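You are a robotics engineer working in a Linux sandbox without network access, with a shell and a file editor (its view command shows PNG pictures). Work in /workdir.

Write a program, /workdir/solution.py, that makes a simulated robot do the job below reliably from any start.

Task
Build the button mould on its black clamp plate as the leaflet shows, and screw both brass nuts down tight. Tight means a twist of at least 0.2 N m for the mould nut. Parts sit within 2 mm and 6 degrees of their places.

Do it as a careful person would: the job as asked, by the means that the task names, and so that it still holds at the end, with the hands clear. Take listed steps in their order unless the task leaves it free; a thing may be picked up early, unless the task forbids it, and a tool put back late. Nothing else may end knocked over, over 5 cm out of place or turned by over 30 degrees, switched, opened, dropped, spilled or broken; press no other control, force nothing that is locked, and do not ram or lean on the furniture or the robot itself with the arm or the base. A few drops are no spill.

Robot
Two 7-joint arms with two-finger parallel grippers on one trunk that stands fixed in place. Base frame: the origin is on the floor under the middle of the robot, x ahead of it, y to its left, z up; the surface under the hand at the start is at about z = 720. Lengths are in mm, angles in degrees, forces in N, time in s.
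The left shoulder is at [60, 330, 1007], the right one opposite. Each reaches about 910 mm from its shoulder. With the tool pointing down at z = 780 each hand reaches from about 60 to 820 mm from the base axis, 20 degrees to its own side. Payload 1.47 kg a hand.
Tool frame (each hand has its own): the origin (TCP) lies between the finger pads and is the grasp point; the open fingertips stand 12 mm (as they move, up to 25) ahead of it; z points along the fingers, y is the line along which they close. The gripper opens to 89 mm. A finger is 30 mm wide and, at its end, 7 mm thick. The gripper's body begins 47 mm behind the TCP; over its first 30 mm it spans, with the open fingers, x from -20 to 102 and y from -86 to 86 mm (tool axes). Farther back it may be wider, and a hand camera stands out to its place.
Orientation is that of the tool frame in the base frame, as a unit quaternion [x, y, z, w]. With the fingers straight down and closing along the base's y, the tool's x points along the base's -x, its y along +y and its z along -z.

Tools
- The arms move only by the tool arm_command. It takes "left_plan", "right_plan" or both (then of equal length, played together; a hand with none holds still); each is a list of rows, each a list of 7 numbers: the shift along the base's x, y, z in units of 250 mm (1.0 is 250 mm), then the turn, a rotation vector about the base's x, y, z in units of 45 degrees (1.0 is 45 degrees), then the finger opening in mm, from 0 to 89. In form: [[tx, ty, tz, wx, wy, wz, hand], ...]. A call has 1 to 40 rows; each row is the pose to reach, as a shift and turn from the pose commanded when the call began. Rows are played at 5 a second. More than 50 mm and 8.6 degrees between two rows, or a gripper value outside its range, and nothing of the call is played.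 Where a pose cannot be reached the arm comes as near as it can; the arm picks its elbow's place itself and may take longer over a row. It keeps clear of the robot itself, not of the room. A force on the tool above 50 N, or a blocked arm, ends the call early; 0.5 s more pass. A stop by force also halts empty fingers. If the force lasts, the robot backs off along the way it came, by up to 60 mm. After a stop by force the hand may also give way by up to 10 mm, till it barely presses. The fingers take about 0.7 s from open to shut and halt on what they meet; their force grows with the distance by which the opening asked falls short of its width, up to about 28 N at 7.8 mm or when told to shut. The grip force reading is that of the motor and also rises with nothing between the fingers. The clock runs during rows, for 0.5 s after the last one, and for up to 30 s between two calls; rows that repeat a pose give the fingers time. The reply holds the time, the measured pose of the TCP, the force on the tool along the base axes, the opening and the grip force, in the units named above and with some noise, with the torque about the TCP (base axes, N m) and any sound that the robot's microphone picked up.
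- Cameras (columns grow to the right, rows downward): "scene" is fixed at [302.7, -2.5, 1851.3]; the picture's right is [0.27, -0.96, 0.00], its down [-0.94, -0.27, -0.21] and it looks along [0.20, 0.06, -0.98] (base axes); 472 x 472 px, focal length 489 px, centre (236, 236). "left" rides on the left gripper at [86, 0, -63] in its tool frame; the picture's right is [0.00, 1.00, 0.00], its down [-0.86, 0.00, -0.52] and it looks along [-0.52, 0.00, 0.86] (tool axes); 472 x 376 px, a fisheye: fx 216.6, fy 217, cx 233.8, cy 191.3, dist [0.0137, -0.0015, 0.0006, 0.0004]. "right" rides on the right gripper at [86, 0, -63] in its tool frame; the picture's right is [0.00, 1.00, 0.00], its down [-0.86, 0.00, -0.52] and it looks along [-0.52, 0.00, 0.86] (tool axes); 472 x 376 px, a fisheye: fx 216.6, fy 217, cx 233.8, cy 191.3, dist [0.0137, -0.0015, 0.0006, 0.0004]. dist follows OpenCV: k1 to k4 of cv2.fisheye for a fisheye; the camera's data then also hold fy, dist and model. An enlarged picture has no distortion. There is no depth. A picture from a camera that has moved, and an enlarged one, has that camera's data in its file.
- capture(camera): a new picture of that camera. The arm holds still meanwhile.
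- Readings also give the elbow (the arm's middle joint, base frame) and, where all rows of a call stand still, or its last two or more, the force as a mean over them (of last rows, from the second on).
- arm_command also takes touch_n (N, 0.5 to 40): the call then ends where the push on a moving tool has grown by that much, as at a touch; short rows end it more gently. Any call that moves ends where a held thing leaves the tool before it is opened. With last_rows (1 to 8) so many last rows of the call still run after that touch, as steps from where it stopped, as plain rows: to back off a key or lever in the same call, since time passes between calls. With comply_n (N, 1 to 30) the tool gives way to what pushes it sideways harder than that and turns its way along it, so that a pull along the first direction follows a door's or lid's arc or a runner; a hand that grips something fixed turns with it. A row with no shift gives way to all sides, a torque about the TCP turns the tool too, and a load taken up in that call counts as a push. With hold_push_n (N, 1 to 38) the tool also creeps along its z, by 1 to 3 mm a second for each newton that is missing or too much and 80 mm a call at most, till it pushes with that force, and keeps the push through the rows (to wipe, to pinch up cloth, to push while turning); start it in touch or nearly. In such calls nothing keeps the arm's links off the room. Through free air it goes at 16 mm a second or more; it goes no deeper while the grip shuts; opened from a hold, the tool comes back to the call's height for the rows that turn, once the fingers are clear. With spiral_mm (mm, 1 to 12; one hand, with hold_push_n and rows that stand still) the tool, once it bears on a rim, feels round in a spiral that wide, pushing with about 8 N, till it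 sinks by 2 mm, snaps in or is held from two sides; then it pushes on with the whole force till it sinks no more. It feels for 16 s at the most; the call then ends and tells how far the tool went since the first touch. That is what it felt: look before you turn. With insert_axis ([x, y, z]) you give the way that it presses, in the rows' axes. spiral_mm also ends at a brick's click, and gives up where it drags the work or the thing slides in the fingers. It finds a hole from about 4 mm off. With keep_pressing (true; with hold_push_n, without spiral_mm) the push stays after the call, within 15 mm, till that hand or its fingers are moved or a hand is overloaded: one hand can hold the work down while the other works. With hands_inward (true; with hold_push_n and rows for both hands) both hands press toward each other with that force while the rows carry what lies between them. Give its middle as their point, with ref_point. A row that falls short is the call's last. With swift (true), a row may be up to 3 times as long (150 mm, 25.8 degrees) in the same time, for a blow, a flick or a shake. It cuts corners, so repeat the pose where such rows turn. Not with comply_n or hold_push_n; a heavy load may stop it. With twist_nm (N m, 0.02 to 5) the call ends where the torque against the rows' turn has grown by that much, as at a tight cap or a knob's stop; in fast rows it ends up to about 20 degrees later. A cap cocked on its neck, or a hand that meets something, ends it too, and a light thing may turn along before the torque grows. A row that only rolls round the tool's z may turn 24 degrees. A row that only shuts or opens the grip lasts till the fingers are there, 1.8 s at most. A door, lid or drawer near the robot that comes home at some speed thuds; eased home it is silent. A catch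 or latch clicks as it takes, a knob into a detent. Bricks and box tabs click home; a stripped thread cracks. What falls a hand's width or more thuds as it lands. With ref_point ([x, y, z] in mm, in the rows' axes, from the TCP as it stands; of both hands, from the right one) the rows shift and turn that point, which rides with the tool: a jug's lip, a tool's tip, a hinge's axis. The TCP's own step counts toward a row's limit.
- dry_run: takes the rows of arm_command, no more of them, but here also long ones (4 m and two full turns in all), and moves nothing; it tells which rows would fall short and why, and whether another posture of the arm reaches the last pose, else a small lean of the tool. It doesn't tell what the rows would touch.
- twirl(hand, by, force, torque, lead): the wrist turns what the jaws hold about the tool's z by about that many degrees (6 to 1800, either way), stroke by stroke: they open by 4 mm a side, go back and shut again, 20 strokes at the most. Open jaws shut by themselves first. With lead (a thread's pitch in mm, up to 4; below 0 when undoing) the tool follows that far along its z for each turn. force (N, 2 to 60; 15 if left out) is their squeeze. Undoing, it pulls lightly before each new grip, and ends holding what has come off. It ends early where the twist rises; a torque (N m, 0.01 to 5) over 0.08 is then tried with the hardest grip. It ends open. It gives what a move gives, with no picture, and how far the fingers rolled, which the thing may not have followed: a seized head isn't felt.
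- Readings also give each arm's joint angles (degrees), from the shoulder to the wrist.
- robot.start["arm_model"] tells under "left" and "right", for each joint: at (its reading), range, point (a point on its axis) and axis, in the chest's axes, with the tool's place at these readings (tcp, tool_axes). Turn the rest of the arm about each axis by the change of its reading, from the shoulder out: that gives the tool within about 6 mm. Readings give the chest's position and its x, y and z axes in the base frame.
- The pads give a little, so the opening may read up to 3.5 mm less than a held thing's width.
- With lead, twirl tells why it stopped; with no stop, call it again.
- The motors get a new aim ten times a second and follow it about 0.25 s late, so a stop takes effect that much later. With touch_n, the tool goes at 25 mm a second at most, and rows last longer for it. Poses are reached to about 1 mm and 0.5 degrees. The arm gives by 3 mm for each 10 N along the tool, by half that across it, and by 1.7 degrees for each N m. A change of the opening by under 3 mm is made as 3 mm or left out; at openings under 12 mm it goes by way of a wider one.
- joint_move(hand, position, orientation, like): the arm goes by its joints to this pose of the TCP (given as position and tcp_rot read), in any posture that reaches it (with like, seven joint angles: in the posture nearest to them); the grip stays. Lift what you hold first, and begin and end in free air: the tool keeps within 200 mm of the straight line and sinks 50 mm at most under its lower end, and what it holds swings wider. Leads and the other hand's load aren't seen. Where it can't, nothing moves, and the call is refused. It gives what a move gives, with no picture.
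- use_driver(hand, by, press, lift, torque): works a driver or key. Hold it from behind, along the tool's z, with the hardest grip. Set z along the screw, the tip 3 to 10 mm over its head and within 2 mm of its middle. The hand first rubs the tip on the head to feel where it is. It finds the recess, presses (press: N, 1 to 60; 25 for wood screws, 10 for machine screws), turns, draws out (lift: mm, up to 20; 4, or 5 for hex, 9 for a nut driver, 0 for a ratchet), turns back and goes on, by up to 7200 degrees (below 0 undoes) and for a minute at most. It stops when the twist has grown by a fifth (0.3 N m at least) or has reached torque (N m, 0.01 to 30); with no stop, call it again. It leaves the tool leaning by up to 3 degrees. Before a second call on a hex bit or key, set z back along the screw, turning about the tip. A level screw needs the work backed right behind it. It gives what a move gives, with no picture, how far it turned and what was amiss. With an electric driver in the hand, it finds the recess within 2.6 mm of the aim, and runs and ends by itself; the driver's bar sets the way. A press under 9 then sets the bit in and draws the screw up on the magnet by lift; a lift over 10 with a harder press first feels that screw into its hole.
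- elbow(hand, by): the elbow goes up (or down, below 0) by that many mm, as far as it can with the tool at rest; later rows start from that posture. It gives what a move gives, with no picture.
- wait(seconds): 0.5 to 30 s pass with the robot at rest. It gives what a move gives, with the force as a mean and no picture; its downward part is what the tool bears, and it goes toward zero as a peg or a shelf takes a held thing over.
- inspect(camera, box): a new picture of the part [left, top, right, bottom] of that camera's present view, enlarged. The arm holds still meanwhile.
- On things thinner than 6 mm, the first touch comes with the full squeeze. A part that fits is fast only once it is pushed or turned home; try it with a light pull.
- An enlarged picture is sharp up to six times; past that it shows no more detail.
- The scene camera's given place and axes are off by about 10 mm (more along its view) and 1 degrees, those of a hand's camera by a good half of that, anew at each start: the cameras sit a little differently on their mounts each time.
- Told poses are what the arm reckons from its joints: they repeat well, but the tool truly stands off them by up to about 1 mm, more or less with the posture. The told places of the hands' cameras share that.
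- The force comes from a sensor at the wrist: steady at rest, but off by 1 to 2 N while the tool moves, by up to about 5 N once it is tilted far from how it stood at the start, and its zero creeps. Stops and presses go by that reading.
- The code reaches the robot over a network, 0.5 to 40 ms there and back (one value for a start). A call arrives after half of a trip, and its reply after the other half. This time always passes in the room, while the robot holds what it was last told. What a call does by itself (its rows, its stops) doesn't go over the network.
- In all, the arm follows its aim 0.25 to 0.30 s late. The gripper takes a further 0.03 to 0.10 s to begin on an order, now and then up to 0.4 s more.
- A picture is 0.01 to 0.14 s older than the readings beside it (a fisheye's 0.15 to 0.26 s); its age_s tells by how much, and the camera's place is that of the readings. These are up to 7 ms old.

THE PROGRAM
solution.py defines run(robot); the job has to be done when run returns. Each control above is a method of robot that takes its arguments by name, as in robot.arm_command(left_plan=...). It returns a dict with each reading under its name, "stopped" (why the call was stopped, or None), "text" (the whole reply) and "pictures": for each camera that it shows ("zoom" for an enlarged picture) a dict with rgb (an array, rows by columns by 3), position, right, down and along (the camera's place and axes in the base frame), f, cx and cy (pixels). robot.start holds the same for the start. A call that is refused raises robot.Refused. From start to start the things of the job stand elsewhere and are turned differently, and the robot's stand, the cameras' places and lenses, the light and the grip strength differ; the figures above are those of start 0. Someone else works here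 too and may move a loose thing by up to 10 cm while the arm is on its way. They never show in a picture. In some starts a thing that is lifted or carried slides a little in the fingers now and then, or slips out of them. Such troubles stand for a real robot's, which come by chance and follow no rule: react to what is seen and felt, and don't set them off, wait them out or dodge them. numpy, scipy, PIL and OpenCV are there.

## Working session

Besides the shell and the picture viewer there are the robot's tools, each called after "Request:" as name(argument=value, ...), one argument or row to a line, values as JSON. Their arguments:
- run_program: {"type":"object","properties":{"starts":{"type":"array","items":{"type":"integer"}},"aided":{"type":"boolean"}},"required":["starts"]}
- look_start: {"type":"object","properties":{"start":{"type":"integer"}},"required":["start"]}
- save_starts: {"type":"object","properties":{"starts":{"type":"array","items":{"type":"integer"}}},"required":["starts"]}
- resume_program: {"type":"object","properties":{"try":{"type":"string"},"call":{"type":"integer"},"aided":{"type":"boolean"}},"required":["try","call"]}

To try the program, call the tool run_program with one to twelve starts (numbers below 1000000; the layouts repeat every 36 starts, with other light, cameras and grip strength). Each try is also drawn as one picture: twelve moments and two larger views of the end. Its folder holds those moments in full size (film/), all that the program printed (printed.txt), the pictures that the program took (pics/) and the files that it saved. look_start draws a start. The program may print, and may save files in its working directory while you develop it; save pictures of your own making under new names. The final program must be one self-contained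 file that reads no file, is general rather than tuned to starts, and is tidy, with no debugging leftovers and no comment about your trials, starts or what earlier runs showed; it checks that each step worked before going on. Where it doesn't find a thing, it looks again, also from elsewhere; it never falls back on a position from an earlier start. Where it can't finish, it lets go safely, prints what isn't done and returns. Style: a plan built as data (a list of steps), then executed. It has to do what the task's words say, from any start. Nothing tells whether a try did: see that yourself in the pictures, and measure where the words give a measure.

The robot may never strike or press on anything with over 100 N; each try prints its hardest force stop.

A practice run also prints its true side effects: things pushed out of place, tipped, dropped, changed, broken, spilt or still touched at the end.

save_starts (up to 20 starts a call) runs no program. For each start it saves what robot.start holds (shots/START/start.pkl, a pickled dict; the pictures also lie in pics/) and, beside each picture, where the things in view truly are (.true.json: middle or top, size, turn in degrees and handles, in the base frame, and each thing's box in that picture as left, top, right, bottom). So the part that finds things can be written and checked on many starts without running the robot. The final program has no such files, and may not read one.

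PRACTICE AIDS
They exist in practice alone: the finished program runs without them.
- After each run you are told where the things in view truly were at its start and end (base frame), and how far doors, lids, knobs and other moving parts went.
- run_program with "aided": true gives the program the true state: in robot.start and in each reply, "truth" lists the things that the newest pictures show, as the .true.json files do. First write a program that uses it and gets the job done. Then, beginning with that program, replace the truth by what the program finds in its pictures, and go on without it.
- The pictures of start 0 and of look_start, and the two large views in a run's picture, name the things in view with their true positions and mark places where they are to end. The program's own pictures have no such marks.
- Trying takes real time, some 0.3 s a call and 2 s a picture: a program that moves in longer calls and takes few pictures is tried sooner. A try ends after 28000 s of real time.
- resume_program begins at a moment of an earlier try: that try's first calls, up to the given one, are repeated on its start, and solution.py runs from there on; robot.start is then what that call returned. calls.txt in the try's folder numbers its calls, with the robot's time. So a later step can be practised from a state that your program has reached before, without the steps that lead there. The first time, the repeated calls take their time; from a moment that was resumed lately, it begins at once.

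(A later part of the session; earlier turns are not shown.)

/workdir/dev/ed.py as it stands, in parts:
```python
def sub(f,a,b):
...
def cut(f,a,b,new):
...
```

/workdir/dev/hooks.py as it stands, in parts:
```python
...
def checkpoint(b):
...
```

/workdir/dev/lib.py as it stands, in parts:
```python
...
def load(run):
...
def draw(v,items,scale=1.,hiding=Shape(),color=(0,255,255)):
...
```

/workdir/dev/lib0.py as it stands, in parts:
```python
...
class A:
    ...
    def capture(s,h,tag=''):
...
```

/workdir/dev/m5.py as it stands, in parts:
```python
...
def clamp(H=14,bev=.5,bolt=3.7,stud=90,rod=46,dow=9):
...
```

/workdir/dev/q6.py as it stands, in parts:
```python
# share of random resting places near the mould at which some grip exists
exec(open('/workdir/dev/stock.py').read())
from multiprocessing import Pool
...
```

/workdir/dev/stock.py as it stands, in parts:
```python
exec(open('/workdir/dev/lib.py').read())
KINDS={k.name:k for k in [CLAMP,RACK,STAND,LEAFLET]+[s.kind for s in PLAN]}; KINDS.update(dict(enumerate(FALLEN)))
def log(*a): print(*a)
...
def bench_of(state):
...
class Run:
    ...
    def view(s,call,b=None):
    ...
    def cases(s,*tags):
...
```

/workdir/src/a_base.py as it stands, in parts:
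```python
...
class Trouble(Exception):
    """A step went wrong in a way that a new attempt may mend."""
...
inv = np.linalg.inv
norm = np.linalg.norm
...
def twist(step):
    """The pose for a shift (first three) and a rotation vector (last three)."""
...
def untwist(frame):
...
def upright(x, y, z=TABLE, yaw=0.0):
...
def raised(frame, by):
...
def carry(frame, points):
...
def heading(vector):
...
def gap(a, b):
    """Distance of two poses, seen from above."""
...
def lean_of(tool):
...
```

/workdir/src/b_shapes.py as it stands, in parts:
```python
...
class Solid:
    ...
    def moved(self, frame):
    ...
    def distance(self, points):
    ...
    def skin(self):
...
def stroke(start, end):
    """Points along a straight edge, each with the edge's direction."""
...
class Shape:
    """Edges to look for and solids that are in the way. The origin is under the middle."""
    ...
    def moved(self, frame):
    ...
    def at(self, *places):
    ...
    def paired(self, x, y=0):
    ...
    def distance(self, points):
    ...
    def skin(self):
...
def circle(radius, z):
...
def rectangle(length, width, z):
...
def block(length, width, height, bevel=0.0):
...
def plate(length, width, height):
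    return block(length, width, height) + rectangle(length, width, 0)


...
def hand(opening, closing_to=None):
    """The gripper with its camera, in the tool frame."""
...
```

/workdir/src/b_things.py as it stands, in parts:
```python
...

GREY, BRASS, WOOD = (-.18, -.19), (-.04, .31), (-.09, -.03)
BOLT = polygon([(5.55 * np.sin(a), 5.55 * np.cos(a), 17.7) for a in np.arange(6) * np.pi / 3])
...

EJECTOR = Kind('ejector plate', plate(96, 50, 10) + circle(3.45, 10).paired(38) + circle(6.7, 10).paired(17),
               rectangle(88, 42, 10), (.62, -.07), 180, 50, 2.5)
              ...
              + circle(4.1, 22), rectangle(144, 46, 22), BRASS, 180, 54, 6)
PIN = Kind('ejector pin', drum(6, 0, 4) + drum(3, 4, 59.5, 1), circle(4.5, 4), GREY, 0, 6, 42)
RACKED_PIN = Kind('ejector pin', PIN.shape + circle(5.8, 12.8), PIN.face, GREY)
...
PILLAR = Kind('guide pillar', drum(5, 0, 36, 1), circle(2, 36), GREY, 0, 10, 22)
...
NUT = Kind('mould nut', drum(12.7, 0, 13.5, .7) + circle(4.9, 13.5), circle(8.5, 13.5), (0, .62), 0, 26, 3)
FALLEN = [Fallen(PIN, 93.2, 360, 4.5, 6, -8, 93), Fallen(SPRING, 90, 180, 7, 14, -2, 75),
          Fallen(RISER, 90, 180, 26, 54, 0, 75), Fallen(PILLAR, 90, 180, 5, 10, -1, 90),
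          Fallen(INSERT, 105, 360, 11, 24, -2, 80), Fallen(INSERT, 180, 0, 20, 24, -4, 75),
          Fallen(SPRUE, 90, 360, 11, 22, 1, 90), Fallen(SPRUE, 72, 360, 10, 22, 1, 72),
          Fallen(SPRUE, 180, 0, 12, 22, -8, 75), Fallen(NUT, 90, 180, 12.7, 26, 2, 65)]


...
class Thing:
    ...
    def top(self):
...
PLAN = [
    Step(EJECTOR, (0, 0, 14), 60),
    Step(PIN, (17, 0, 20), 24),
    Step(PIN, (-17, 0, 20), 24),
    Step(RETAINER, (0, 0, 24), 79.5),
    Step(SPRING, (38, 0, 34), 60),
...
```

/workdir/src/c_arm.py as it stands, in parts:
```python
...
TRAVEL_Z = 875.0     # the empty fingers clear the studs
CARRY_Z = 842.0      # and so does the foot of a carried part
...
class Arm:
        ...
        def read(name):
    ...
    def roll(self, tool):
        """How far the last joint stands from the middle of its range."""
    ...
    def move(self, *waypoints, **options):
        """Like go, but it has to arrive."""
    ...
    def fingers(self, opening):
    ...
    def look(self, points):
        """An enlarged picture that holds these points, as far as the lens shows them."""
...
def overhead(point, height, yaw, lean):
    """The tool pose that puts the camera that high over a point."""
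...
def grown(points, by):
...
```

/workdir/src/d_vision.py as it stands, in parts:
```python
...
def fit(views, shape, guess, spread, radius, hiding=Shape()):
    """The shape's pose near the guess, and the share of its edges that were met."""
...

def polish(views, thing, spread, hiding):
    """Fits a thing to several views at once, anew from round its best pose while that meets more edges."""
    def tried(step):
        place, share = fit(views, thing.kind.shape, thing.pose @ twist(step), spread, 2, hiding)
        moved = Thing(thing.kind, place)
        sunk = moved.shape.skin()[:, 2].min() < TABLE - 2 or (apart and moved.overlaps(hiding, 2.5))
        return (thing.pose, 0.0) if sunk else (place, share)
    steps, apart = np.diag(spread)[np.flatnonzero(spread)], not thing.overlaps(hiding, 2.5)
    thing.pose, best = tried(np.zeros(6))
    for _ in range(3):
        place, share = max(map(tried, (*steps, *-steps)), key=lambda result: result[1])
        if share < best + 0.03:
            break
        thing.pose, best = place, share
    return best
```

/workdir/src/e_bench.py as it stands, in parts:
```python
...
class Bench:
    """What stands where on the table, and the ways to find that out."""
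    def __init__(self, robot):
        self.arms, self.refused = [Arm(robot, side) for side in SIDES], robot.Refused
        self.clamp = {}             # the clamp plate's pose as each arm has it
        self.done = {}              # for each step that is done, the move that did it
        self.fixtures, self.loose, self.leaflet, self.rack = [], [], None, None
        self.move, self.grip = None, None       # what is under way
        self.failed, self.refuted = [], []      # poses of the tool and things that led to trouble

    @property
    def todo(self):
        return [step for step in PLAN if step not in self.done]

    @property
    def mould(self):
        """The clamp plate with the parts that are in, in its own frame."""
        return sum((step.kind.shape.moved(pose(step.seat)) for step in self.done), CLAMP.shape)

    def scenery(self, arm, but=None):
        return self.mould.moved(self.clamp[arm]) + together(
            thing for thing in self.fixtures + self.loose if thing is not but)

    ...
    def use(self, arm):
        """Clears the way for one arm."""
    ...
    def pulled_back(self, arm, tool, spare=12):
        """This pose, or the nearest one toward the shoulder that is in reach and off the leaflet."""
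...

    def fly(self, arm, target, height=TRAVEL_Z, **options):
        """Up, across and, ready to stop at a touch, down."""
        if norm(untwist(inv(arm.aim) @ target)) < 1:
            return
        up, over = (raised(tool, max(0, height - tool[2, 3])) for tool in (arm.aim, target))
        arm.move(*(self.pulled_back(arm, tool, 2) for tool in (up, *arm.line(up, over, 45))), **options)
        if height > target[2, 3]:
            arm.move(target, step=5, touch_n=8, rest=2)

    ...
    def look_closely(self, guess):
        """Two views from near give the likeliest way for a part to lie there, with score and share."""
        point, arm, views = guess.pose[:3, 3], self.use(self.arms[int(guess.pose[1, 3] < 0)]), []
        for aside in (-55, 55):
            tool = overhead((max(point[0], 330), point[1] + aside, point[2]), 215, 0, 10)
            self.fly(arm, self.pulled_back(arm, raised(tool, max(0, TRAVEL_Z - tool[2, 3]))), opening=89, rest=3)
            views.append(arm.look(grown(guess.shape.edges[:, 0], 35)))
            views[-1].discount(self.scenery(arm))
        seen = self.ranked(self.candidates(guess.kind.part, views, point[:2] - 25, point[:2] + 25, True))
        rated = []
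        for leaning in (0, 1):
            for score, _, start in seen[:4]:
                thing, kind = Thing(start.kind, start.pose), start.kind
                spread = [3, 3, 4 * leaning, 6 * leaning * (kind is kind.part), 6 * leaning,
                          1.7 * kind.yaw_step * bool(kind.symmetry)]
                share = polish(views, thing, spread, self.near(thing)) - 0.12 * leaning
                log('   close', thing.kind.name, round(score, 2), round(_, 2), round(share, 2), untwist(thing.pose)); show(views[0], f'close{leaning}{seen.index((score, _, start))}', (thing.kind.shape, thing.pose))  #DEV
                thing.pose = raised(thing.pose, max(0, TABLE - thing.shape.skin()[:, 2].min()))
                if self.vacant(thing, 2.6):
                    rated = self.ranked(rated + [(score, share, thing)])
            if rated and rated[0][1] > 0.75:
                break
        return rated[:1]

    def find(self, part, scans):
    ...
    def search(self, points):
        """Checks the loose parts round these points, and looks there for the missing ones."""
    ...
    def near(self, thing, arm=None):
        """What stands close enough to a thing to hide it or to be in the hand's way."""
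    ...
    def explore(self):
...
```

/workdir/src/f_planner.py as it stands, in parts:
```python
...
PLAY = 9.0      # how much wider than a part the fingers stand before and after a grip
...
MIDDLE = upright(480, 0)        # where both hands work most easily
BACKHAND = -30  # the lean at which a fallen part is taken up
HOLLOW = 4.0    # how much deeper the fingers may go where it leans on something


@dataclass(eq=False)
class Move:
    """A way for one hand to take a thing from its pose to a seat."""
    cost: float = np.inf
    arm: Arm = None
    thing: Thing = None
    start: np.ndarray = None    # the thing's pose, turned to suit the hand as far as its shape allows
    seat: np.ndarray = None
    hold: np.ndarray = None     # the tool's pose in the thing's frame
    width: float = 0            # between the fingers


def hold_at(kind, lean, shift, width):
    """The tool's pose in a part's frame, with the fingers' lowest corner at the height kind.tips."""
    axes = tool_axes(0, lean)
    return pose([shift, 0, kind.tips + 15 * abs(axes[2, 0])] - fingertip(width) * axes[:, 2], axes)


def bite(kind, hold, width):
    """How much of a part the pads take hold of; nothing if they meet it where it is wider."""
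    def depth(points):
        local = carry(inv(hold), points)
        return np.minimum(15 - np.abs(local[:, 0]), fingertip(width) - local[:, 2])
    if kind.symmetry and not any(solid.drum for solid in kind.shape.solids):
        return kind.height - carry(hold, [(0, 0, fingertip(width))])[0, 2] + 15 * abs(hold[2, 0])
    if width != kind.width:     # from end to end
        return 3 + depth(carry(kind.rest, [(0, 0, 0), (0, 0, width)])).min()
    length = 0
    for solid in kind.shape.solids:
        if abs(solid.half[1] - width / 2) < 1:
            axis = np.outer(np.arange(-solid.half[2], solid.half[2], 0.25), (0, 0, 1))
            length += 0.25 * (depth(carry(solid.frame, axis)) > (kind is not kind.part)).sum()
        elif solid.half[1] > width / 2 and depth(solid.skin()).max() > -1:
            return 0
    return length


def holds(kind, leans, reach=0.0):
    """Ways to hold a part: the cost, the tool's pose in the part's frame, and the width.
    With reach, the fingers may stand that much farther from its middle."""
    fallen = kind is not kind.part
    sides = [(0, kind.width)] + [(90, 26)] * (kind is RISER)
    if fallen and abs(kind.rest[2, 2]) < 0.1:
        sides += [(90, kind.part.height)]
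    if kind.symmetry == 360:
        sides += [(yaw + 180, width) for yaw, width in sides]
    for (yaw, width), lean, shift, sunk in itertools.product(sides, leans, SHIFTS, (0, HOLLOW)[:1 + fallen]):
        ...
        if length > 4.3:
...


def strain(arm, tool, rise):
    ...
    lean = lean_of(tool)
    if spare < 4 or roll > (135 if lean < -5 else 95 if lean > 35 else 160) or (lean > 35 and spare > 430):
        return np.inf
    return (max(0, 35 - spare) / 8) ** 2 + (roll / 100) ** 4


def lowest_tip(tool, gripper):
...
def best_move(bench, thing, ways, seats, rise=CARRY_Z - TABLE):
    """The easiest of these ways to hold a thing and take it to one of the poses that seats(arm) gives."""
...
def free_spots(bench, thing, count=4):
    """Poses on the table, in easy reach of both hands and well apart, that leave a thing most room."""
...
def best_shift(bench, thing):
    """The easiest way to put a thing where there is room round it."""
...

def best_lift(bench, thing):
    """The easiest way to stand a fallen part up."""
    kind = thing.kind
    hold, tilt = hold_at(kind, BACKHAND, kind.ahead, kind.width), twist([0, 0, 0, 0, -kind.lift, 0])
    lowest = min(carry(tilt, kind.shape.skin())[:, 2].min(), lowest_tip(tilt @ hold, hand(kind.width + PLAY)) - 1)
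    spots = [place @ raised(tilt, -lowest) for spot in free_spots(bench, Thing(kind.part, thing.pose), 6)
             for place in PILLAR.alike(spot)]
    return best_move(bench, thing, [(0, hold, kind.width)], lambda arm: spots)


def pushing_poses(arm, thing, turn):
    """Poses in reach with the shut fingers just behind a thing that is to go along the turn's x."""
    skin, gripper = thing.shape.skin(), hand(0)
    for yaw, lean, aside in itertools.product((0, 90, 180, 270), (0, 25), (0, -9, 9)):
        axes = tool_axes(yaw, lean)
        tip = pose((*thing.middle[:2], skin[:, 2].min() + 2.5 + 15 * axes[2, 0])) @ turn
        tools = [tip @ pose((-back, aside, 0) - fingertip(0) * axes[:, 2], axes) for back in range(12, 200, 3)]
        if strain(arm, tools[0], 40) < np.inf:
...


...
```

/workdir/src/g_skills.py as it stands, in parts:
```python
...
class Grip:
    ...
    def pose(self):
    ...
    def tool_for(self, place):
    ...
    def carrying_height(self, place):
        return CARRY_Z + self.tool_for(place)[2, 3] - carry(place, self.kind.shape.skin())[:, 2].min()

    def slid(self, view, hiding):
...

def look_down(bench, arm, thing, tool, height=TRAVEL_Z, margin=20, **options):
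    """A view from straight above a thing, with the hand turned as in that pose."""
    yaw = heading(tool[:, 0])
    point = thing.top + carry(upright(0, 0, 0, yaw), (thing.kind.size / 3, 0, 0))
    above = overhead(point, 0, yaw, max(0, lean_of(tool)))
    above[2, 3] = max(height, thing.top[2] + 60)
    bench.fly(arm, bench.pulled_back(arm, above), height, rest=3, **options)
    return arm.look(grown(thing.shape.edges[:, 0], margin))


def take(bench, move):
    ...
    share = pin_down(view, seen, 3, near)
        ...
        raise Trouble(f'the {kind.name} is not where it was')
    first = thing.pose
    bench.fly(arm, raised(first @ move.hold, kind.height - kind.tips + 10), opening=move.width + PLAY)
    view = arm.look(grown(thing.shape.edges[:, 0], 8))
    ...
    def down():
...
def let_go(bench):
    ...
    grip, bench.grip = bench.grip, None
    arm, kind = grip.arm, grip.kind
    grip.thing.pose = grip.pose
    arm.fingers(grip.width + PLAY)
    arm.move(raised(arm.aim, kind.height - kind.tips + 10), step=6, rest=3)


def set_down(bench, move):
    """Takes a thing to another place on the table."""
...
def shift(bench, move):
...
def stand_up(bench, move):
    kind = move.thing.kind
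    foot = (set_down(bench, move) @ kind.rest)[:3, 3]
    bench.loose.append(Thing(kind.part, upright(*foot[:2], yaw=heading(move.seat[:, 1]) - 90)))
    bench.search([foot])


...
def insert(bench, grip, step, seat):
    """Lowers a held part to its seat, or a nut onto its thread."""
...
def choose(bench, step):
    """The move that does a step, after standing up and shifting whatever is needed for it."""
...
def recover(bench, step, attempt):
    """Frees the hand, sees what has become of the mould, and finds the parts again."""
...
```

```bash
cd /workdir; cp -r src /tmp/src_bak_1830; cat > /tmp/e.py <<'E'
import sys; sys.path.insert(0,'/workdir/dev')
from ed import *
sub('b_shapes.py','''    return block(length, width, height) + rectangle(length, width, 0)
''','''    corner = Shape(stroke(np.zeros(3), (0, 0, height)))
    return (block(length, width, height) + rectangle(length, width, 0)
            + corner.paired(length / 2, width / 2) + corner.paired(length / 2, -width / 2))


def bore(radius, height):
    return circle(radius, 0) + circle(radius, height)
''')
cut('b_things.py','@dataclass(eq=False)\nclass Kind','GREY, BRASS','''@dataclass(eq=False)
class Kind:
    name: str
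    shape: Shape
    face: Shape             # a line on a face that looks up
    colour: tuple           # of that face, against the table
    symmetry: float = 0     # the turn that leaves it as it was; 0 for a round thing
    width: float = 0        # between the fingers, along its y
    tips: float = 0         # height of the fingertips over its foot
    marks: Shape = field(default_factory=Shape)     # edges that tell a plate's top from its underside

    def __post_init__(self):
        self.part, self.rest, self.shape = self, np.eye(4), self.shape + self.marks
        self.height, self.level = self.shape.skin()[:, 2].max(), self.face.edges[0, 0, 2]
        self.size = norm(self.shape.edges[:, 0, :2], axis=1).max()
        self.yaw_step = max(3.0, 100 / self.size)

    def yaws(self):
        return np.arange(0, max(self.symmetry, 1), self.yaw_step)

    def alike(self, place):
        """The poses that look the same as this one."""
        return [place @ upright(0, 0, 0, yaw) for yaw in np.arange(0, 360, self.symmetry or 15)]


class Fallen(Kind):
    """A part whose top has tipped toward +x by `tip`, or aside by `roll`; its outline is seen at
    the height `level`. Taken with the fingertips `ahead` of its middle and turned back by `lift`,
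    it `becomes` upright, or a kind that is on the way there."""

    def __init__(self, part, tip, symmetry, level, width, ahead, lift, tips=1, roll=0, becomes=None):
        rest = twist([0, 0, 0, roll, tip, 0]) @ pose((0, 0, -part.height / 2))
        rest = raised(rest, -carry(rest, part.shape.skin())[:, 2].min())
        if part.symmetry:
            shape, face = part.shape, part.face.at((0, 0, -part.height / 2))
        else:
            rims = [circle(solid.half[0] - inward, solid.frame[2, 3] + end * (solid.half[2] - back))
                    for solid in part.shape.solids for end in (1, -1) for inward, back in ((0, .9), (.9, 0))]
            bores = part.shape.distance(part.shape.edges[:, 0] * (1.4, 1.4, 1)) < 0.1
            shape = sum(rims, Shape(part.shape.edges[bores], part.shape.solids))
            face = Shape(stroke(np.array([0, 0, 2]), (0, 0, part.height - 2))) if symmetry else part.face
        super().__init__(f'fallen {part.name}', shape.moved(rest), face.moved(rest), part.colour, symmetry, width, tips)
        self.part, self.rest, self.level, self.ahead = part, rest, level, ahead
        self.tilt, self.becomes = twist([0, 0, 0, 0, -lift, 0]), becomes or part
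        self.outcome = max((frame @ inv(self.becomes.rest) for frame in part.alike(rest)),
                           key=lambda frame: (self.tilt @ frame)[2, 2])


def toppled(part):
    """A plate on its end, on its long side and upside down. It is righted by way of the first."""
    length, width, height = 2 * part.shape.solids[0].half
    on_end = Fallen(part, -90, 360, length, width, -7, -90, length - 28)
    return (on_end, Fallen(part, 0, 360, width, height, 0, 90, width - 28, roll=90, becomes=on_end),
            Fallen(part, 180, 180, height, width, -7, 90, part.tips, becomes=on_end))


''')
cut('b_things.py','EJECTOR = Kind','PIN = Kind','''EJECTOR = Kind('ejector plate', plate(96, 50, 10) + bore(3.45, 10).paired(38),
               rectangle(88, 42, 10), (.62, -.07), 180, 50, 2.5, circle(6.7, 10).paired(17))
RETAINER = Kind('retainer plate', plate(96, 50, 10) + bore(3.3, 10).paired(38) + bore(3.3, 10).paired(17),
                rectangle(88, 42, 10), (-.63, .17), 180, 50, 2.5)
RISER = Kind('riser block', plate(26, 54, 36) + circle(4.45, 36) + circle(3.5, 36).paired(0, 17),
             rectangle(18, 46, 36), (-.55, -.56), 180, 54, 24)
CORE = Kind('core plate', plate(152, 54, 18) + bore(4.5, 18).paired(63) + bore(3.5, 18).paired(38),
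            rectangle(144, 46, 18), GREY, 180, 54, 5, circle(12.5, 18).paired(17) + circle(5.4, 18).paired(49, 16))
CAVITY = Kind('cavity plate', plate(152, 54, 22) + bore(4.4, 22).paired(63) + bore(4.1, 22),
              rectangle(144, 46, 22), BRASS, 180, 54, 6, circle(5.3, 22).paired(49, 16))
''')
sub('b_things.py','''Fallen(NUT, 90, 180, 12.7, 26, 2, 65)]
''','''Fallen(NUT, 90, 180, 12.7, 26, 2, 65),
          *toppled(EJECTOR), *toppled(RETAINER)[:2], *toppled(CORE), *toppled(CAVITY)]
UPSIDE_DOWN = {kind.part: kind for kind in FALLEN if kind.part.symmetry and kind.rest[2, 2] < -0.9}
''')
# vision
sub('d_vision.py','''def polish(''','''def side_up(views, thing, hiding):
    """A thing's kind, with a flat plate's marks telling whether it lies upside down."""
    part = thing.kind.part
    if part not in UPSIDE_DOWN or thing.kind not in (part, UPSIDE_DOWN[part]):
        return thing.kind
    _, share = fit(views, part.marks, thing.pose, [.2, .2, 0, 0, 0, 0], 1, hiding)
    log('   marks', round(share, 2))  #DEV
    return part if share > 0.3 else UPSIDE_DOWN[part]


def polish(''')
# bench
sub('e_bench.py','''    def scenery(self''','''    @property
    def travel_z(self):
        return max([TRAVEL_Z] + [thing.top[2] + 50 for thing in self.loose])

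    def scenery(self''')
sub('e_bench.py','''    def fly(self, arm, target, height=TRAVEL_Z, **options):
        """Up, across and, ready to stop at a touch, down."""
        if norm(untwist(inv(arm.aim) @ target)) < 1:
            return
''','''    def fly(self, arm, target, height=0, **options):
        """Up, across and, ready to stop at a touch, down."""
        if norm(untwist(inv(arm.aim) @ target)) < 1:
            return
        height = height or self.travel_z
''')
sub('e_bench.py','''            self.fly(arm, self.pulled_back(arm, raised(tool, max(0, TRAVEL_Z - tool[2, 3]))), opening=89, rest=3)
            views.append''','''            tool[2, 3] = max(tool[2, 3], self.travel_z, guess.top[2] + 50)
            self.fly(arm, self.pulled_back(arm, tool), opening=89, rest=3)
            views.append''')
sub('e_bench.py','seen[:4]:\n                thing, kind','seen[:5]:\n                thing, kind')
sub('e_bench.py','''6 * leaning * (kind is kind.part), 6 * leaning,''','''6 * leaning * (kind is kind.part or kind.part.symmetry > 0), 6 * leaning,''')
sub('e_bench.py','''                break
        return rated[:1]''','''                break
        for _, _, thing in rated[:1]:
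            thing.kind = side_up(views, thing, self.near(thing))
        return rated[:1]''')
# planner
sub('f_planner.py','''BACKHAND = -30  # the lean at which a fallen part is taken up
HOLLOW = 4.0    # how much deeper the fingers may go where it leans on something''','''HOLLOW = 4.0    # how much deeper the fingers may go where a fallen part leans on something''')
sub('f_planner.py','''    if fallen and abs(kind.rest[2, 2]) < 0.1:''','''    if abs(kind.rest[0, 2]) > 0.995:''')
sub('f_planner.py','''    if spare < 4 or roll > (135 if lean < -5 else 95 if lean > 35 else 160) or (lean > 35 and spare > 430):
        return np.inf
    return (max(0, 35 - spare) / 8) ** 2 + (roll / 100) ** 4''','''    if spare < 4 or roll > (135 if lean < -5 else 110 if lean > 35 else 160) or (lean > 35 and spare > 430):
        return np.inf
    return (max(0, 35 - spare) / 8) ** 2 + (((roll - 88) / 30) ** 2 if lean > 35 else (roll / 100) ** 4)''')
cut('f_planner.py','def best_lift','def pushing_poses','''def best_lift(bench, thing):
    """The easiest way to right a fallen part. The hand leans back while the part is low."""
    kind, after = thing.kind, thing.kind.becomes
    backhand = -20 if kind.part.size > 35 else -30
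    if kind.tilt[2, 0] > 0:
        hold = hold_at(kind, backhand, kind.ahead, kind.width)
    else:
        hold = kind.rest @ hold_at(after, backhand, kind.ahead, kind.width)
    lowest = min(carry(kind.tilt, kind.shape.skin())[:, 2].min(),
                 lowest_tip(kind.tilt @ hold, hand(kind.width + PLAY)) - 1)
    landing = pose((*-(kind.tilt @ kind.outcome)[:2, 3], -lowest)) @ kind.tilt
    spots = [place @ landing for spot in free_spots(bench, Thing(after, thing.pose), 6)
             for place in (after if after.size > 35 else PILLAR).alike(spot)]
    return best_move(bench, thing, [(0, hold, kind.width)], lambda arm: spots)


''')
# skills
sub('g_skills.py','''        return CARRY_Z + self.tool_for(place)[2, 3] - carry(place, self.kind.shape.skin())[:, 2].min()
''','''        """The tool's height at which the part clears everything, as it is turned now and for that place."""
        hang = max(self.tool_for(end)[2, 3] - carry(end, self.kind.shape.skin())[:, 2].min() for end in (self.pose, place))
        return CARRY_Z + hang + self.bench.travel_z - TRAVEL_Z
''')
sub('g_skills.py','''def look_down(bench, arm, thing, tool, height=TRAVEL_Z, margin=20, **options):
    """A view from straight above a thing, with the hand turned as in that pose."""
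    yaw = heading(tool[:, 0])
    point = thing.top + carry(upright(0, 0, 0, yaw), (thing.kind.size / 3, 0, 0))
    above = overhead(point, 0, yaw, max(0, lean_of(tool)))
    above[2, 3] = max(height, thing.top[2] + 60)
    bench.fly(arm, bench.pulled_back(arm, above), height, rest=3, **options)
    return arm.look(grown(thing.shape.edges[:, 0], margin))
''','''def look_down(bench, arm, thing, tool, height=0, margin=20, **options):
    """A view from straight above a thing, with the hand turned as in that pose."""
    yaw = heading(tool[:, 0])
    point = thing.top + carry(upright(0, 0, 0, yaw), (thing.kind.size / 3, 0, 0))
    above = overhead(point, 0, yaw, np.clip(lean_of(tool), 0, 50))
    above[2, 3] = max(height or bench.travel_z, thing.top[2] + 60)
    bench.fly(arm, bench.pulled_back(arm, above), height, rest=3, **options)
    return arm.look(grown(thing.shape.edges[:, 0], margin))


def clear_of(thing, tool, width):
    """That pose, so much higher that the fingers stand over a thing."""
    return raised(tool, thing.shape.skin()[:, 2].max() + 10 - lowest_tip(tool, hand(width)))
''')
sub('g_skills.py','''    first = thing.pose
    bench.fly(arm, raised(first @ move.hold, kind.height - kind.tips + 10), opening=move.width + PLAY)''','''    first, thing.kind = thing.pose, side_up([view], thing, near)
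    if thing.kind is not kind:
        raise Trouble(f'the {kind.part.name} lies the other way up')
    bench.fly(arm, clear_of(thing, first @ move.hold, move.width), opening=move.width + PLAY)''')
sub('g_skills.py','''    arm, kind = grip.arm, grip.kind
    grip.thing.pose = grip.pose
    arm.fingers(grip.width + PLAY)
    arm.move(raised(arm.aim, kind.height - kind.tips + 10), step=6, rest=3)
''','''    grip.thing.pose = grip.pose
    grip.arm.fingers(grip.width + PLAY)
    grip.arm.move(clear_of(grip.thing, grip.arm.aim, grip.width), step=6, rest=3)
''')
sub('g_skills.py','''    foot = (set_down(bench, move) @ kind.rest)[:3, 3]
    bench.loose.append(Thing(kind.part, upright(*foot[:2], yaw=heading(move.seat[:, 1]) - 90)))
    bench.search([foot])
''','''    place = set_down(bench, move) @ kind.outcome
    bench.loose.append(Thing(kind.becomes, upright(*place[:2, 3], yaw=heading(place[:, 1]) - 90)))
    bench.search([place[:3, 3]])
''')
E
python /tmp/e.py && cat > /tmp/a.py <<'E'
exec(open('/workdir/dev/stock.py').read())
for k in FALLEN: print(k.name,k.symmetry,round(k.height,1),round(k.level,1),round(k.size),k.tips,k.becomes.name,untwist(k.tilt@k.outcome))
b=bench_of('runs/029_start3/state_00.pkl')
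for k in FALLEN[10:]:
    t0=[t for t in b.loose if t.kind is k.part][0]; i=b.loose.index(t0); t=b.loose[i]=Thing(k,t0.pose if k.level<30 else free_spots(b,t0)[0])
    t1=time.time(); m=best_lift(b,t); s=best_shift(b,t)
    print(k.name,k.level,round(m.cost,1),m.arm and (m.arm.side,round(m.arm.roll(m.start@m.hold)),round(m.arm.roll(m.seat@m.hold)),round(lean_of(m.seat@m.hold)),untwist(m.seat@k.outcome)),round(s.cost,1),round(time.time()-t1,1)); b.loose[i]=t0
E
python /tmp/a.py
```

```text
fallen ejector pin 360 12.0 4.5 30 1 ejector pin [  -4.6     0.    -29.99   -0.26    0.07 -150.  ]
fallen return spring 180 13.7 7 10 1 return spring [  -8.7     0.     -5.95  -19.6     5.25 -148.89]
fallen riser block 180 26.0 26 32 1 riser block [-17.22   0.   -14.02   0.    15.     0.  ]
fallen guide pillar 180 10.0 5 18 1 guide pillar [  -5.    0.  -18.   -0.   -0. -150.]
fallen core insert 360 25.3 11 15 1 core insert [ -15.25    0.     -7.12  -32.57    8.73 -146.91]
fallen core insert 0 20.0 20 12 1 core insert [ -19.32    0.      5.18 -104.27   60.2   -80.01]
fallen sprue bush 360 22.0 11 20 1 sprue bush [ -11.    0.  -17.   -0.   -0. -150.]
fallen sprue bush 360 24.6 10 20 1 sprue bush [  -8.48    0.    -14.24   -0.      0.   -150.  ]
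fallen sprue bush 0 34.0 12 11 1 sprue bush [ -32.84    0.      8.8  -104.27   60.2   -80.01]
fallen mould nut 180 25.2 12.7 14 1 mould nut [ -14.29    0.     -0.78  -32.57    8.73 -146.91]
fallen ejector plate 360 96.0 96.0 25 68.0 ejector plate [48.  0. -5.  0.  0.  0.]
fallen ejector plate 360 50.0 50.0 48 22.0 fallen ejector plate [-25.   0. -48.   0.   0.  90.]
fallen ejector plate 180 10.0 10.0 54 2.5 fallen ejector plate [ -5.  -0. -48.   0.   0. 180.]
fallen retainer plate 360 96.0 96.0 25 68.0 retainer plate [48.  0. -5.  0.  0.  0.]
fallen retainer plate 360 50.0 50.0 48 22.0 fallen retainer plate [-25.   0. -48.   0.   0.  90.]
fallen core plate 360 152.0 152.0 28 124.0 core plate [76.  0. -9.  0.  0.  0.]
fallen core plate 360 54.0 54.0 77 26.0 fallen core plate [-27.   0. -76.   0.   0.  90.]
fallen core plate 180 18.0 18.0 81 5 fallen core plate [ -9.  -0. -76.   0.   0. 180.]
fallen cavity plate 360 152.0 152.0 29 124.0 cavity plate [ 76.   0. -11.   0.   0.   0.]
fallen cavity plate 360 54.0 54.0 77 26.0 fallen cavity plate [-27.   0. -76.   0.   0.  90.]
fallen cavity plate 180 22.0 22.0 81 6 fallen cavity plate [-11.  -0. -76.   0.   0. 180.]
fallen ejector plate 96.0 0.4 ('right', -104, 56, -20, array([ 340., -225.,  720.,    0.,    0.,   90.])) 0.3 2.8
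fallen ejector plate 50.0 0.0 ('left', 20, -89, 70, array([550.,  60., 720.,   0.,  -0.,  -0.])) 0.3 3.1
fallen ejector plate 10.0 0.3 ('right', -29, -89, 70, array([ 385., -120.,  720.,    0.,    0.,  165.])) 2.1 3.4
fallen retainer plate 96.0 0.3 ('right', -104, -19, -20, array([340.,  30., 720.,   0.,   0.,  30.])) 0.3 3.2
fallen retainer plate 50.0 0.0 ('left', 20, -88, 70, array([ 340., -150.,  720.,    0.,   -0.,  -30.])) 0.3 2.9
fallen core plate 152.0 0.8 ('right', -103, 86, -20, array([430., 240., 720.,   0.,   0., 150.])) 0.3 3.7
fallen core plate 54.0 0.0 ('left', 20, -86, 70, array([550., 165., 720.,   0.,  -0.,  15.])) 0.3 3.7
fallen core plate 18.0 0.4 ('left', 78, 85, 70, array([340.,  15., 720.,   0.,   0., 180.])) 1.2 4.5
fallen cavity plate 152.0 0.3 ('right', -103, -19, -20, array([340.,  30., 720.,   0.,   0.,  30.])) 0.3 3.2
fallen cavity plate 54.0 0.0 ('left', 20, -88, 70, array([ 355., -165.,  720.,    0.,   -0.,  -30.])) 0.3 3.4
fallen cavity plate 22.0 0.0 ('right', 21, 89, 70, array([340.,  15., 720.,  -0.,  -0., -75.])) 0.5 3.4
```

```bash
cd /workdir; ls runs/*/cases.pkl | wc -l; ls -d runs/*/cases.pkl | tail -32 | cut -d/ -f2 | tr '\n' ' '; cat dev/q7.py | head -30
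```

```text
35
022_start6 023_start2 023_start5 024_start10 024_start11 024_start6 024_start7 024_start8 024_start9 025_start0 025_start1 025_start12 025_start13 025_start14 025_start6 026_start1 026_start3 026_start4 026_start6 027_start10 027_start11 027_start5 027_start7 027_start9 029_start10 029_start14 029_start2 029_start3 029_start7 029_start9 030_start0 031_start0 # level-1 ranking on recorded local searches
exec(open('/workdir/dev/stock.py').read())
import re,os
from multiprocessing import Pool
def cases():
    for d in sorted(glob.glob('/workdir/runs/02[456]_*')):
        for f in sorted(glob.glob(d+'/stock_*.pkl')):
            s=pickle.load(open(f,'rb'))
            if 'scans' in s and len(s['scans'])==1: yield d.split('/')[-1],f
def one(a):
    name,f=a; s=pickle.load(open(f,'rb')); R=Run(name); b=bench_of(f"{R.dir}/state_{s['done']:02d}.pkl")
    b.loose=[Thing(KINDS[k],p) for k,p in s['old']]; part=PLAN[s['done']].kind
    if not b.missing(part) or not any(k in name[:3]+'s'+name[9:]+' '+f[-8:-4]+' '+part.name for k in sys.argv[1:]): return None
    calls,lo,hi=s['scans'][0]; out=[]
    for disc in (1,):
        V=[R.view(c,b) for c in calls]
        if disc:
            for v in V: v.discount(b.scenery(v.arm))
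        seen=b.ranked(b.candidates(part,V,lo,hi,True)); seen=[e for e in seen if b.vacant(e[2],3)]
        if not seen: out.append('none'); continue
        top=seen[0]; other=next((e for e in seen if gap(e[2].pose,top[2].pose)>25),None)
        out.append(f"{'F' if top[2].kind is not part else 'U'} {np.round(top[2].pose[:3,3]).astype(int).tolist()} {top[0]:.2f} {top[1]:.2f}"+(f" next {other[0]:.2f} {other[1]:.2f}" if other else ''))
    return f"{name[:3]}s{name[9:]} {f[-8:-4]} {part.name.split()[-1]:7s} "+' || '.join(out)
if __name__=='__main__':
    for r in Pool(2).imap(one,list(cases())):
        if r: print(r,flush=True)
```

```bash
cd /workdir; cat > /tmp/a.py <<'E'
exec(open('/workdir/dev/stock.py').read())
from collections import defaultdict
res=defaultdict(list)
for d in sorted(glob.glob('/workdir/runs/02[567]_*')):
    try: R=Run(d.split('/')[-1]); cs=R.cases('over','hover','check')
    except Exception as e: print(d,repr(e)[:60]); continue
    for c,t,k,p,h in cs:
        if k not in (EJECTOR,RETAINER,CORE,CAVITY): continue
        v=R.view(c); old=Shape(k.shape.edges[np.abs(k.shape.edges[:,1,2])<.9],k.shape.solids)
        a,sa=fit([v],old,p,[.5,.5,0,0,0,.3],1,h); b_,sb=fit([v],k.shape,p,[.5,.5,0,0,0,.3],1,h)
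        m=fit([v],k.marks,p,[.2,.2,0,0,0,0],1,h)[1] if len(k.marks.edges) else 1
        res[k.name,t].append((sa,sb,gap(a,b_),m))
for k,v in sorted(res.items()):
    v=np.array(v); print(k,len(v),'old',v[:,0].min().round(2),v[:,0].mean().round(2),'new',v[:,1].min().round(2),v[:,1].mean().round(2),'shift',v[:,2].max().round(2),'marks',np.sort(v[:,3])[:3])
E
python /tmp/a.py
```

```text
('cavity plate', 'check') 12 old 0.57 0.88 new 0.54 0.87 shift 0.03 marks [0. 0. 0.]
('cavity plate', 'hover') 42 old 0.03 0.89 new 0.03 0.91 shift 0.11 marks [0.   0.26 0.74]
('cavity plate', 'over') 43 old 0.44 0.91 new 0.44 0.92 shift 0.09 marks [0.18 0.24 0.74]
('core plate', 'check') 10 old 0.89 0.93 new 0.9 0.93 shift 0.03 marks [0.7  0.77 0.79]
('core plate', 'hover') 30 old 0.86 0.92 new 0.86 0.92 shift 0.03 marks [0.7  0.75 0.76]
('core plate', 'over') 30 old 0.88 0.94 new 0.88 0.94 shift 0.01 marks [0.73 0.78 0.79]
('ejector plate', 'check') 18 old 0.0 0.81 new 0.0 0.81 shift 0.5 marks [0. 0. 0.]
('ejector plate', 'hover') 22 old 0.04 0.9 new 0.04 0.9 shift 0.06 marks [0.   0.35 0.87]
('ejector plate', 'over') 22 old 0.81 0.94 new 0.83 0.95 shift 0.09 marks [0.79 0.88 0.9 ]
('retainer plate', 'check') 14 old 0.0 0.86 new 0.0 0.85 shift 0.03 marks [1. 1. 1.]
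('retainer plate', 'hover') 24 old 0.05 0.92 new 0.07 0.92 shift 0.02 marks [1. 1. 1.]
('retainer plate', 'over') 24 old 0.98 1.0 new 0.97 0.99 shift 0.01 marks [1. 1. 1.]
```

```bash
cd /workdir; cat > /tmp/a.py <<'E'
exec(open('/workdir/dev/stock.py').read())
ims=[]
for d in sorted(glob.glob('/workdir/runs/02[567]_*')):
    R=Run(d.split('/')[-1]); cs=R.cases('over')
    for c,t,k,p,h in cs:
        if k is not CAVITY: continue
        v=R.view(c); m=fit([v],k.marks,p,[.2,.2,0,0,0,0],1,h)[1]
        if m<.76: print(d,c,m,fit([v],k.shape,p,[.5,.5,0,0,0,.3],1,h)[1],untwist(p)); ims.append(cv2.resize(draw(v,[(k.shape,p)]),(560,440)))
cv2.imwrite('/tmp/o.png',np.hstack(ims[:3])[...,::-1])
E
python /tmp/a.py
```

```text
/workdir/runs/025_start13 430 0.18181818181818182 0.5024630541871922 [657.38  46.78 784.96  -1.1    0.14 -89.87]
/workdir/runs/025_start13 443 0.23809523809523808 0.44 [663.07  47.85 784.87   0.15   1.1   90.35]
/workdir/runs/027_start7 928 0.7380952380952381 0.8235294117647058 [481.44  83.49 727.54  -5.5    1.98  39.5 ]
```

View /tmp/o.png

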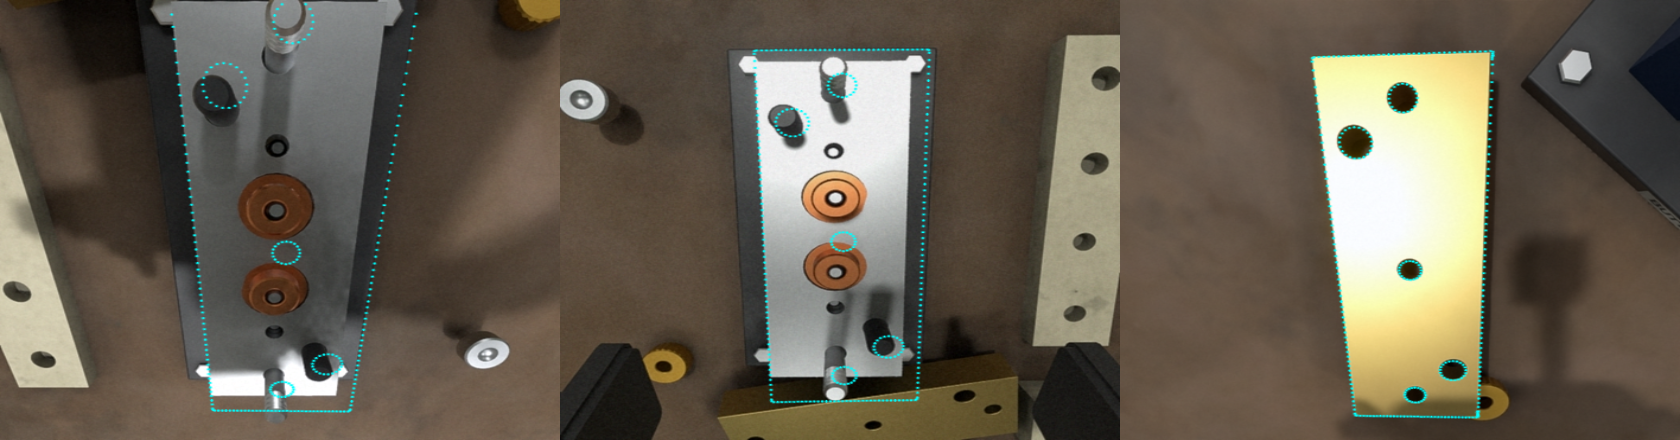

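```bash
cd /workdir; cat > dev/x4.py <<'E'
def exp(robot):
    global side_up
    b = Bench(robot); b.explore(); checkpoint(b); real = side_up
    def true(part):
        t = robot.capture(camera='scene').get('truth') or []
        log('TRUTH', [(x['name'], x['centre'], x.get('yaw'), x.get('tilt')) for x in t if x['name'] == part.name and 'centre' in x])
    def mine(part): return next(t for t in b.loose if t.kind.part is part)
    jobs = [(EJECTOR, 'D'), (CAVITY, 'D'), (CORE, 'S'), (RETAINER, 'S')] if b.clamp[b.arms[0]][1, 3] > 0 else [(CORE, 'D'), (EJECTOR, 'S'), (CAVITY, 'S'), (EJECTOR, 'D')]
    for part, how in jobs:
        step = next(s for s in PLAN if s.kind is part); E, S = [k for k in FALLEN if k.part is part][:2]
        try:
            log('=== MAKE', part.name, how)
            side_up = lambda views, thing, hiding: thing.kind
            t = mine(part); t.kind = UPSIDE_DOWN.get(part) or Fallen(part, 180, 180, 10, 50, -7, 90, 2.5, becomes=E)
            m = best_lift(b, t)
            if not m.arm: shift(b, best_shift(b, t)); t = mine(part); m = best_lift(b, t)
            place = set_down(b, m) @ t.kind.outcome; t = Thing(E, upright(*place[:2, 3], yaw=heading(place[:, 1]) - 90)); b.loose.append(t); true(part)
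            if how == 'D': m = best_lift(b, t)
            else:
                hold = inv(S.outcome) @ hold_at(S, -20, 0, S.width)
                m = best_move(b, t, [(0, hold, S.width)], lambda arm: [p @ S.outcome for s in free_spots(b, Thing(S, t.pose), 6) for p in (s, s @ upright(0, 0, 0, 180))])
            log('second', m.cost); place = set_down(b, m); true(part)
            side_up = real; b.move = None
            log('=== MEND'); b.search([place[:3, 3]])
            for k in range(4):
                try: m = choose(b, step); log('=== READY', m.cost); true(part); break
                except Trouble as e: log('TROUBLE', e); recover(b, step, k)
        except Exception as e:
            log('=== FAILED', traceback.format_exc()[-400:]); side_up = real; recover(b, step, 0)
    b.use(None)
E
python dev/build.py dev '{"exp":"/workdir/dev/x4.py"}'; for s in 0 1 2 3 4 5; do python - <<E
import json,glob
f=glob.glob('/workdir/shots/$s/pics/*scene*.true.json')
if f:
    t=json.load(open(f[0])); t=t if isinstance(t,list) else t.get('things',t)
    print($s,[x.get('centre') or x.get('top') for x in t if 'clamp' in x['name']])
E
done
```

```text
1900 lines
0 []
1 []
2 []
3 []
4 []
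5 []
```

```bash
cd /workdir; for d in runs/02[4-9]_*; do [ -f $d/log.txt ] && echo $(basename $d) $(grep -m1 "calibrated" $d/log.txt | sed 's/.*\] \[//' | cut -c1-16); done | sed 's/^0.._//' | sort -u -k1,1 | tr '\n' ';'
```

```text
start0 610.39 49.4 72;start1 610.75 100.52 72;start10 609.98 49.88 72;start11 609.98 -99.5 72;start12 608.9 -49.29 72;start13 660.43 49.47 72;start14 609.15 -101.28;start2 610.29 0.05 72;start3 609.42 -100.21;start4 660.11 -49.8 72;start5 610.78 -0.19 72;start6 709.96 -99.56 72;start7 609.89 0.37 72;start8 609.71 100.08 72;start9 608.83 49.11 72;
```

Request:
run_program(
  starts=[1,4],
)

```text
start 1: the program ran to its end; ended at 1681 s after 916 calls; force stops 0; side effects: none; picture: runs/032_start1/film.png
truly, at the start (base frame, mm): ejector plate middle [381.0, 263.0, 725.0], turned -82.0 degrees; retainer plate middle [348.0, 448.0, 725.0], turned 170.0 degrees; core plate middle [620.0, 387.0, 729.0], turned -80.0 degrees; cavity plate middle [386.0, 59.0, 731.0], turned -82.0 degrees; riser block middle [745.0, 389.0, 738.0], turned -80.0 degrees; return spring middle [466.0, 308.0, 728.0], turned -140.0 degrees; core insert middle [677.0, 57.0, 730.0], turned 115.0 degrees; guide pillar middle [683.0, 136.0, 738.0], turned 146.0 degrees; riser block middle [505.0, 376.0, 738.0], turned -84.0 degrees; return spring middle [789.0, -9.0, 728.0], turned 25.0 degrees; core insert middle [438.0, -99.0, 730.0], turned 71.0 degrees; guide pillar middle [535.0, 283.0, 738.0], turned 75.0 degrees; sprue bush middle [565.0, -248.0, 737.0], turned -108.0 degrees; locating ring middle [700.0, -139.0, 725.0], turned -50.0 degrees; mould nut middle [623.0, -77.0, 727.0], turned 88.0 degrees; mould nut middle [459.0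, -255.0, 727.0], turned -4.0 degrees
truly, at the end (base frame, mm): ejector plate middle [340.0, -105.0, 725.0], turned -60.0 degrees; retainer plate middle [490.0, -150.0, 768.0], turned 15.0 degrees; core plate middle [385.0, 135.0, 729.0], turned -120.0 degrees; cavity plate middle [430.0, 31.0, 731.0], turned 30.0 degrees; riser block middle [745.0, 389.0, 738.0], turned -80.0 degrees; return spring middle [466.0, 308.0, 728.0], turned -140.0 degrees; core insert middle [677.0, 57.0, 730.0], turned 115.0 degrees; guide pillar middle [683.0, 136.0, 738.0], turned 146.0 degrees; riser block middle [505.0, 376.0, 738.0], turned -84.0 degrees; return spring middle [789.0, -9.0, 728.0], turned 25.0 degrees; core insert middle [438.0, -99.0, 730.0], turned 71.0 degrees; guide pillar middle [535.0, 283.0, 738.0], turned 75.0 degrees; sprue bush middle [565.0, -248.0, 737.0], turned -108.0 degrees; locating ring middle [700.0, -139.0, 725.0], turned -50.0 degrees; mould nut middle [623.0, -77.0, 727.0], turned 88.0 degrees; mould nut middle [459.0, -255.0, 727.0], turned -4.0 degrees

start 4: the program ran to its end; ended at 2408 s after 1324 calls; force stops 0; side effects: none; picture: runs/032_start4/film.png
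truly, at the start (base frame, mm): ejector plate middle [579.0, 208.0, 725.0], turned -103.0 degrees; retainer plate middle [640.0, 326.0, 725.0], turned -5.0 degrees; core plate middle [708.0, 175.0, 729.0], turned 104.0 degrees; cavity plate middle [590.0, -449.0, 731.0], turned 2.0 degrees; riser block middle [387.0, 98.0, 738.0], turned -84.0 degrees; ejector pin middle [785.0, 32.0, 754.0], turned -90.0 degrees; return spring middle [571.0, -145.0, 728.0], turned 130.0 degrees; core insert middle [790.0, 76.0, 730.0], turned 132.0 degrees; guide pillar middle [585.0, -212.0, 738.0], turned -23.0 degrees; riser block middle [555.0, 22.0, 738.0], turned 179.0 degrees; ejector pin middle [785.0, -16.0, 754.0], turned -90.0 degrees; return spring middle [845.0, 213.0, 728.0], turned 107.0 degrees; core insert middle [512.0, -61.0, 730.0], turned -86.0 degrees; guide pillar middle [696.0, -354.0, 738.0], turned -10.0 degrees; sprue bush middle [455.0, -81.0, 737.0], turned -33.0 degrees; locating ring middle [711.0, -403.0, 725.0], turned 173.0 degrees
truly, at the end (base frame, mm): ejector plate middle [475.0, 121.0, 768.0], turned -120.0 degrees; retainer plate middle [640.0, 326.0, 725.0], turned -5.0 degrees; core plate middle [370.0, -44.0, 729.0], turned -90.0 degrees; cavity plate middle [340.0, 195.0, 731.0], turned -150.0 degrees; riser block middle [387.0, 98.0, 738.0], turned -84.0 degrees; ejector pin middle [785.0, 32.0, 754.0], turned -90.0 degrees; return spring middle [571.0, -145.0, 728.0], turned 130.0 degrees; core insert middle [790.0, 76.0, 730.0], turned 132.0 degrees; guide pillar middle [585.0, -212.0, 738.0], turned -23.0 degrees; riser block middle [555.0, 22.0, 738.0], turned 179.0 degrees; ejector pin middle [785.0, -16.0, 754.0], turned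 -90.0 degrees; return spring middle [845.0, 213.0, 728.0], turned 107.0 degrees; core insert middle [512.0, -61.0, 730.0], turned -86.0 degrees; guide pillar middle [696.0, -354.0, 738.0], turned -10.0 degrees; sprue bush middle [455.0, -81.0, 737.0], turned -33.0 degrees; locating ring middle [711.0, -403.0, 725.0], turned 173.0 degrees
```

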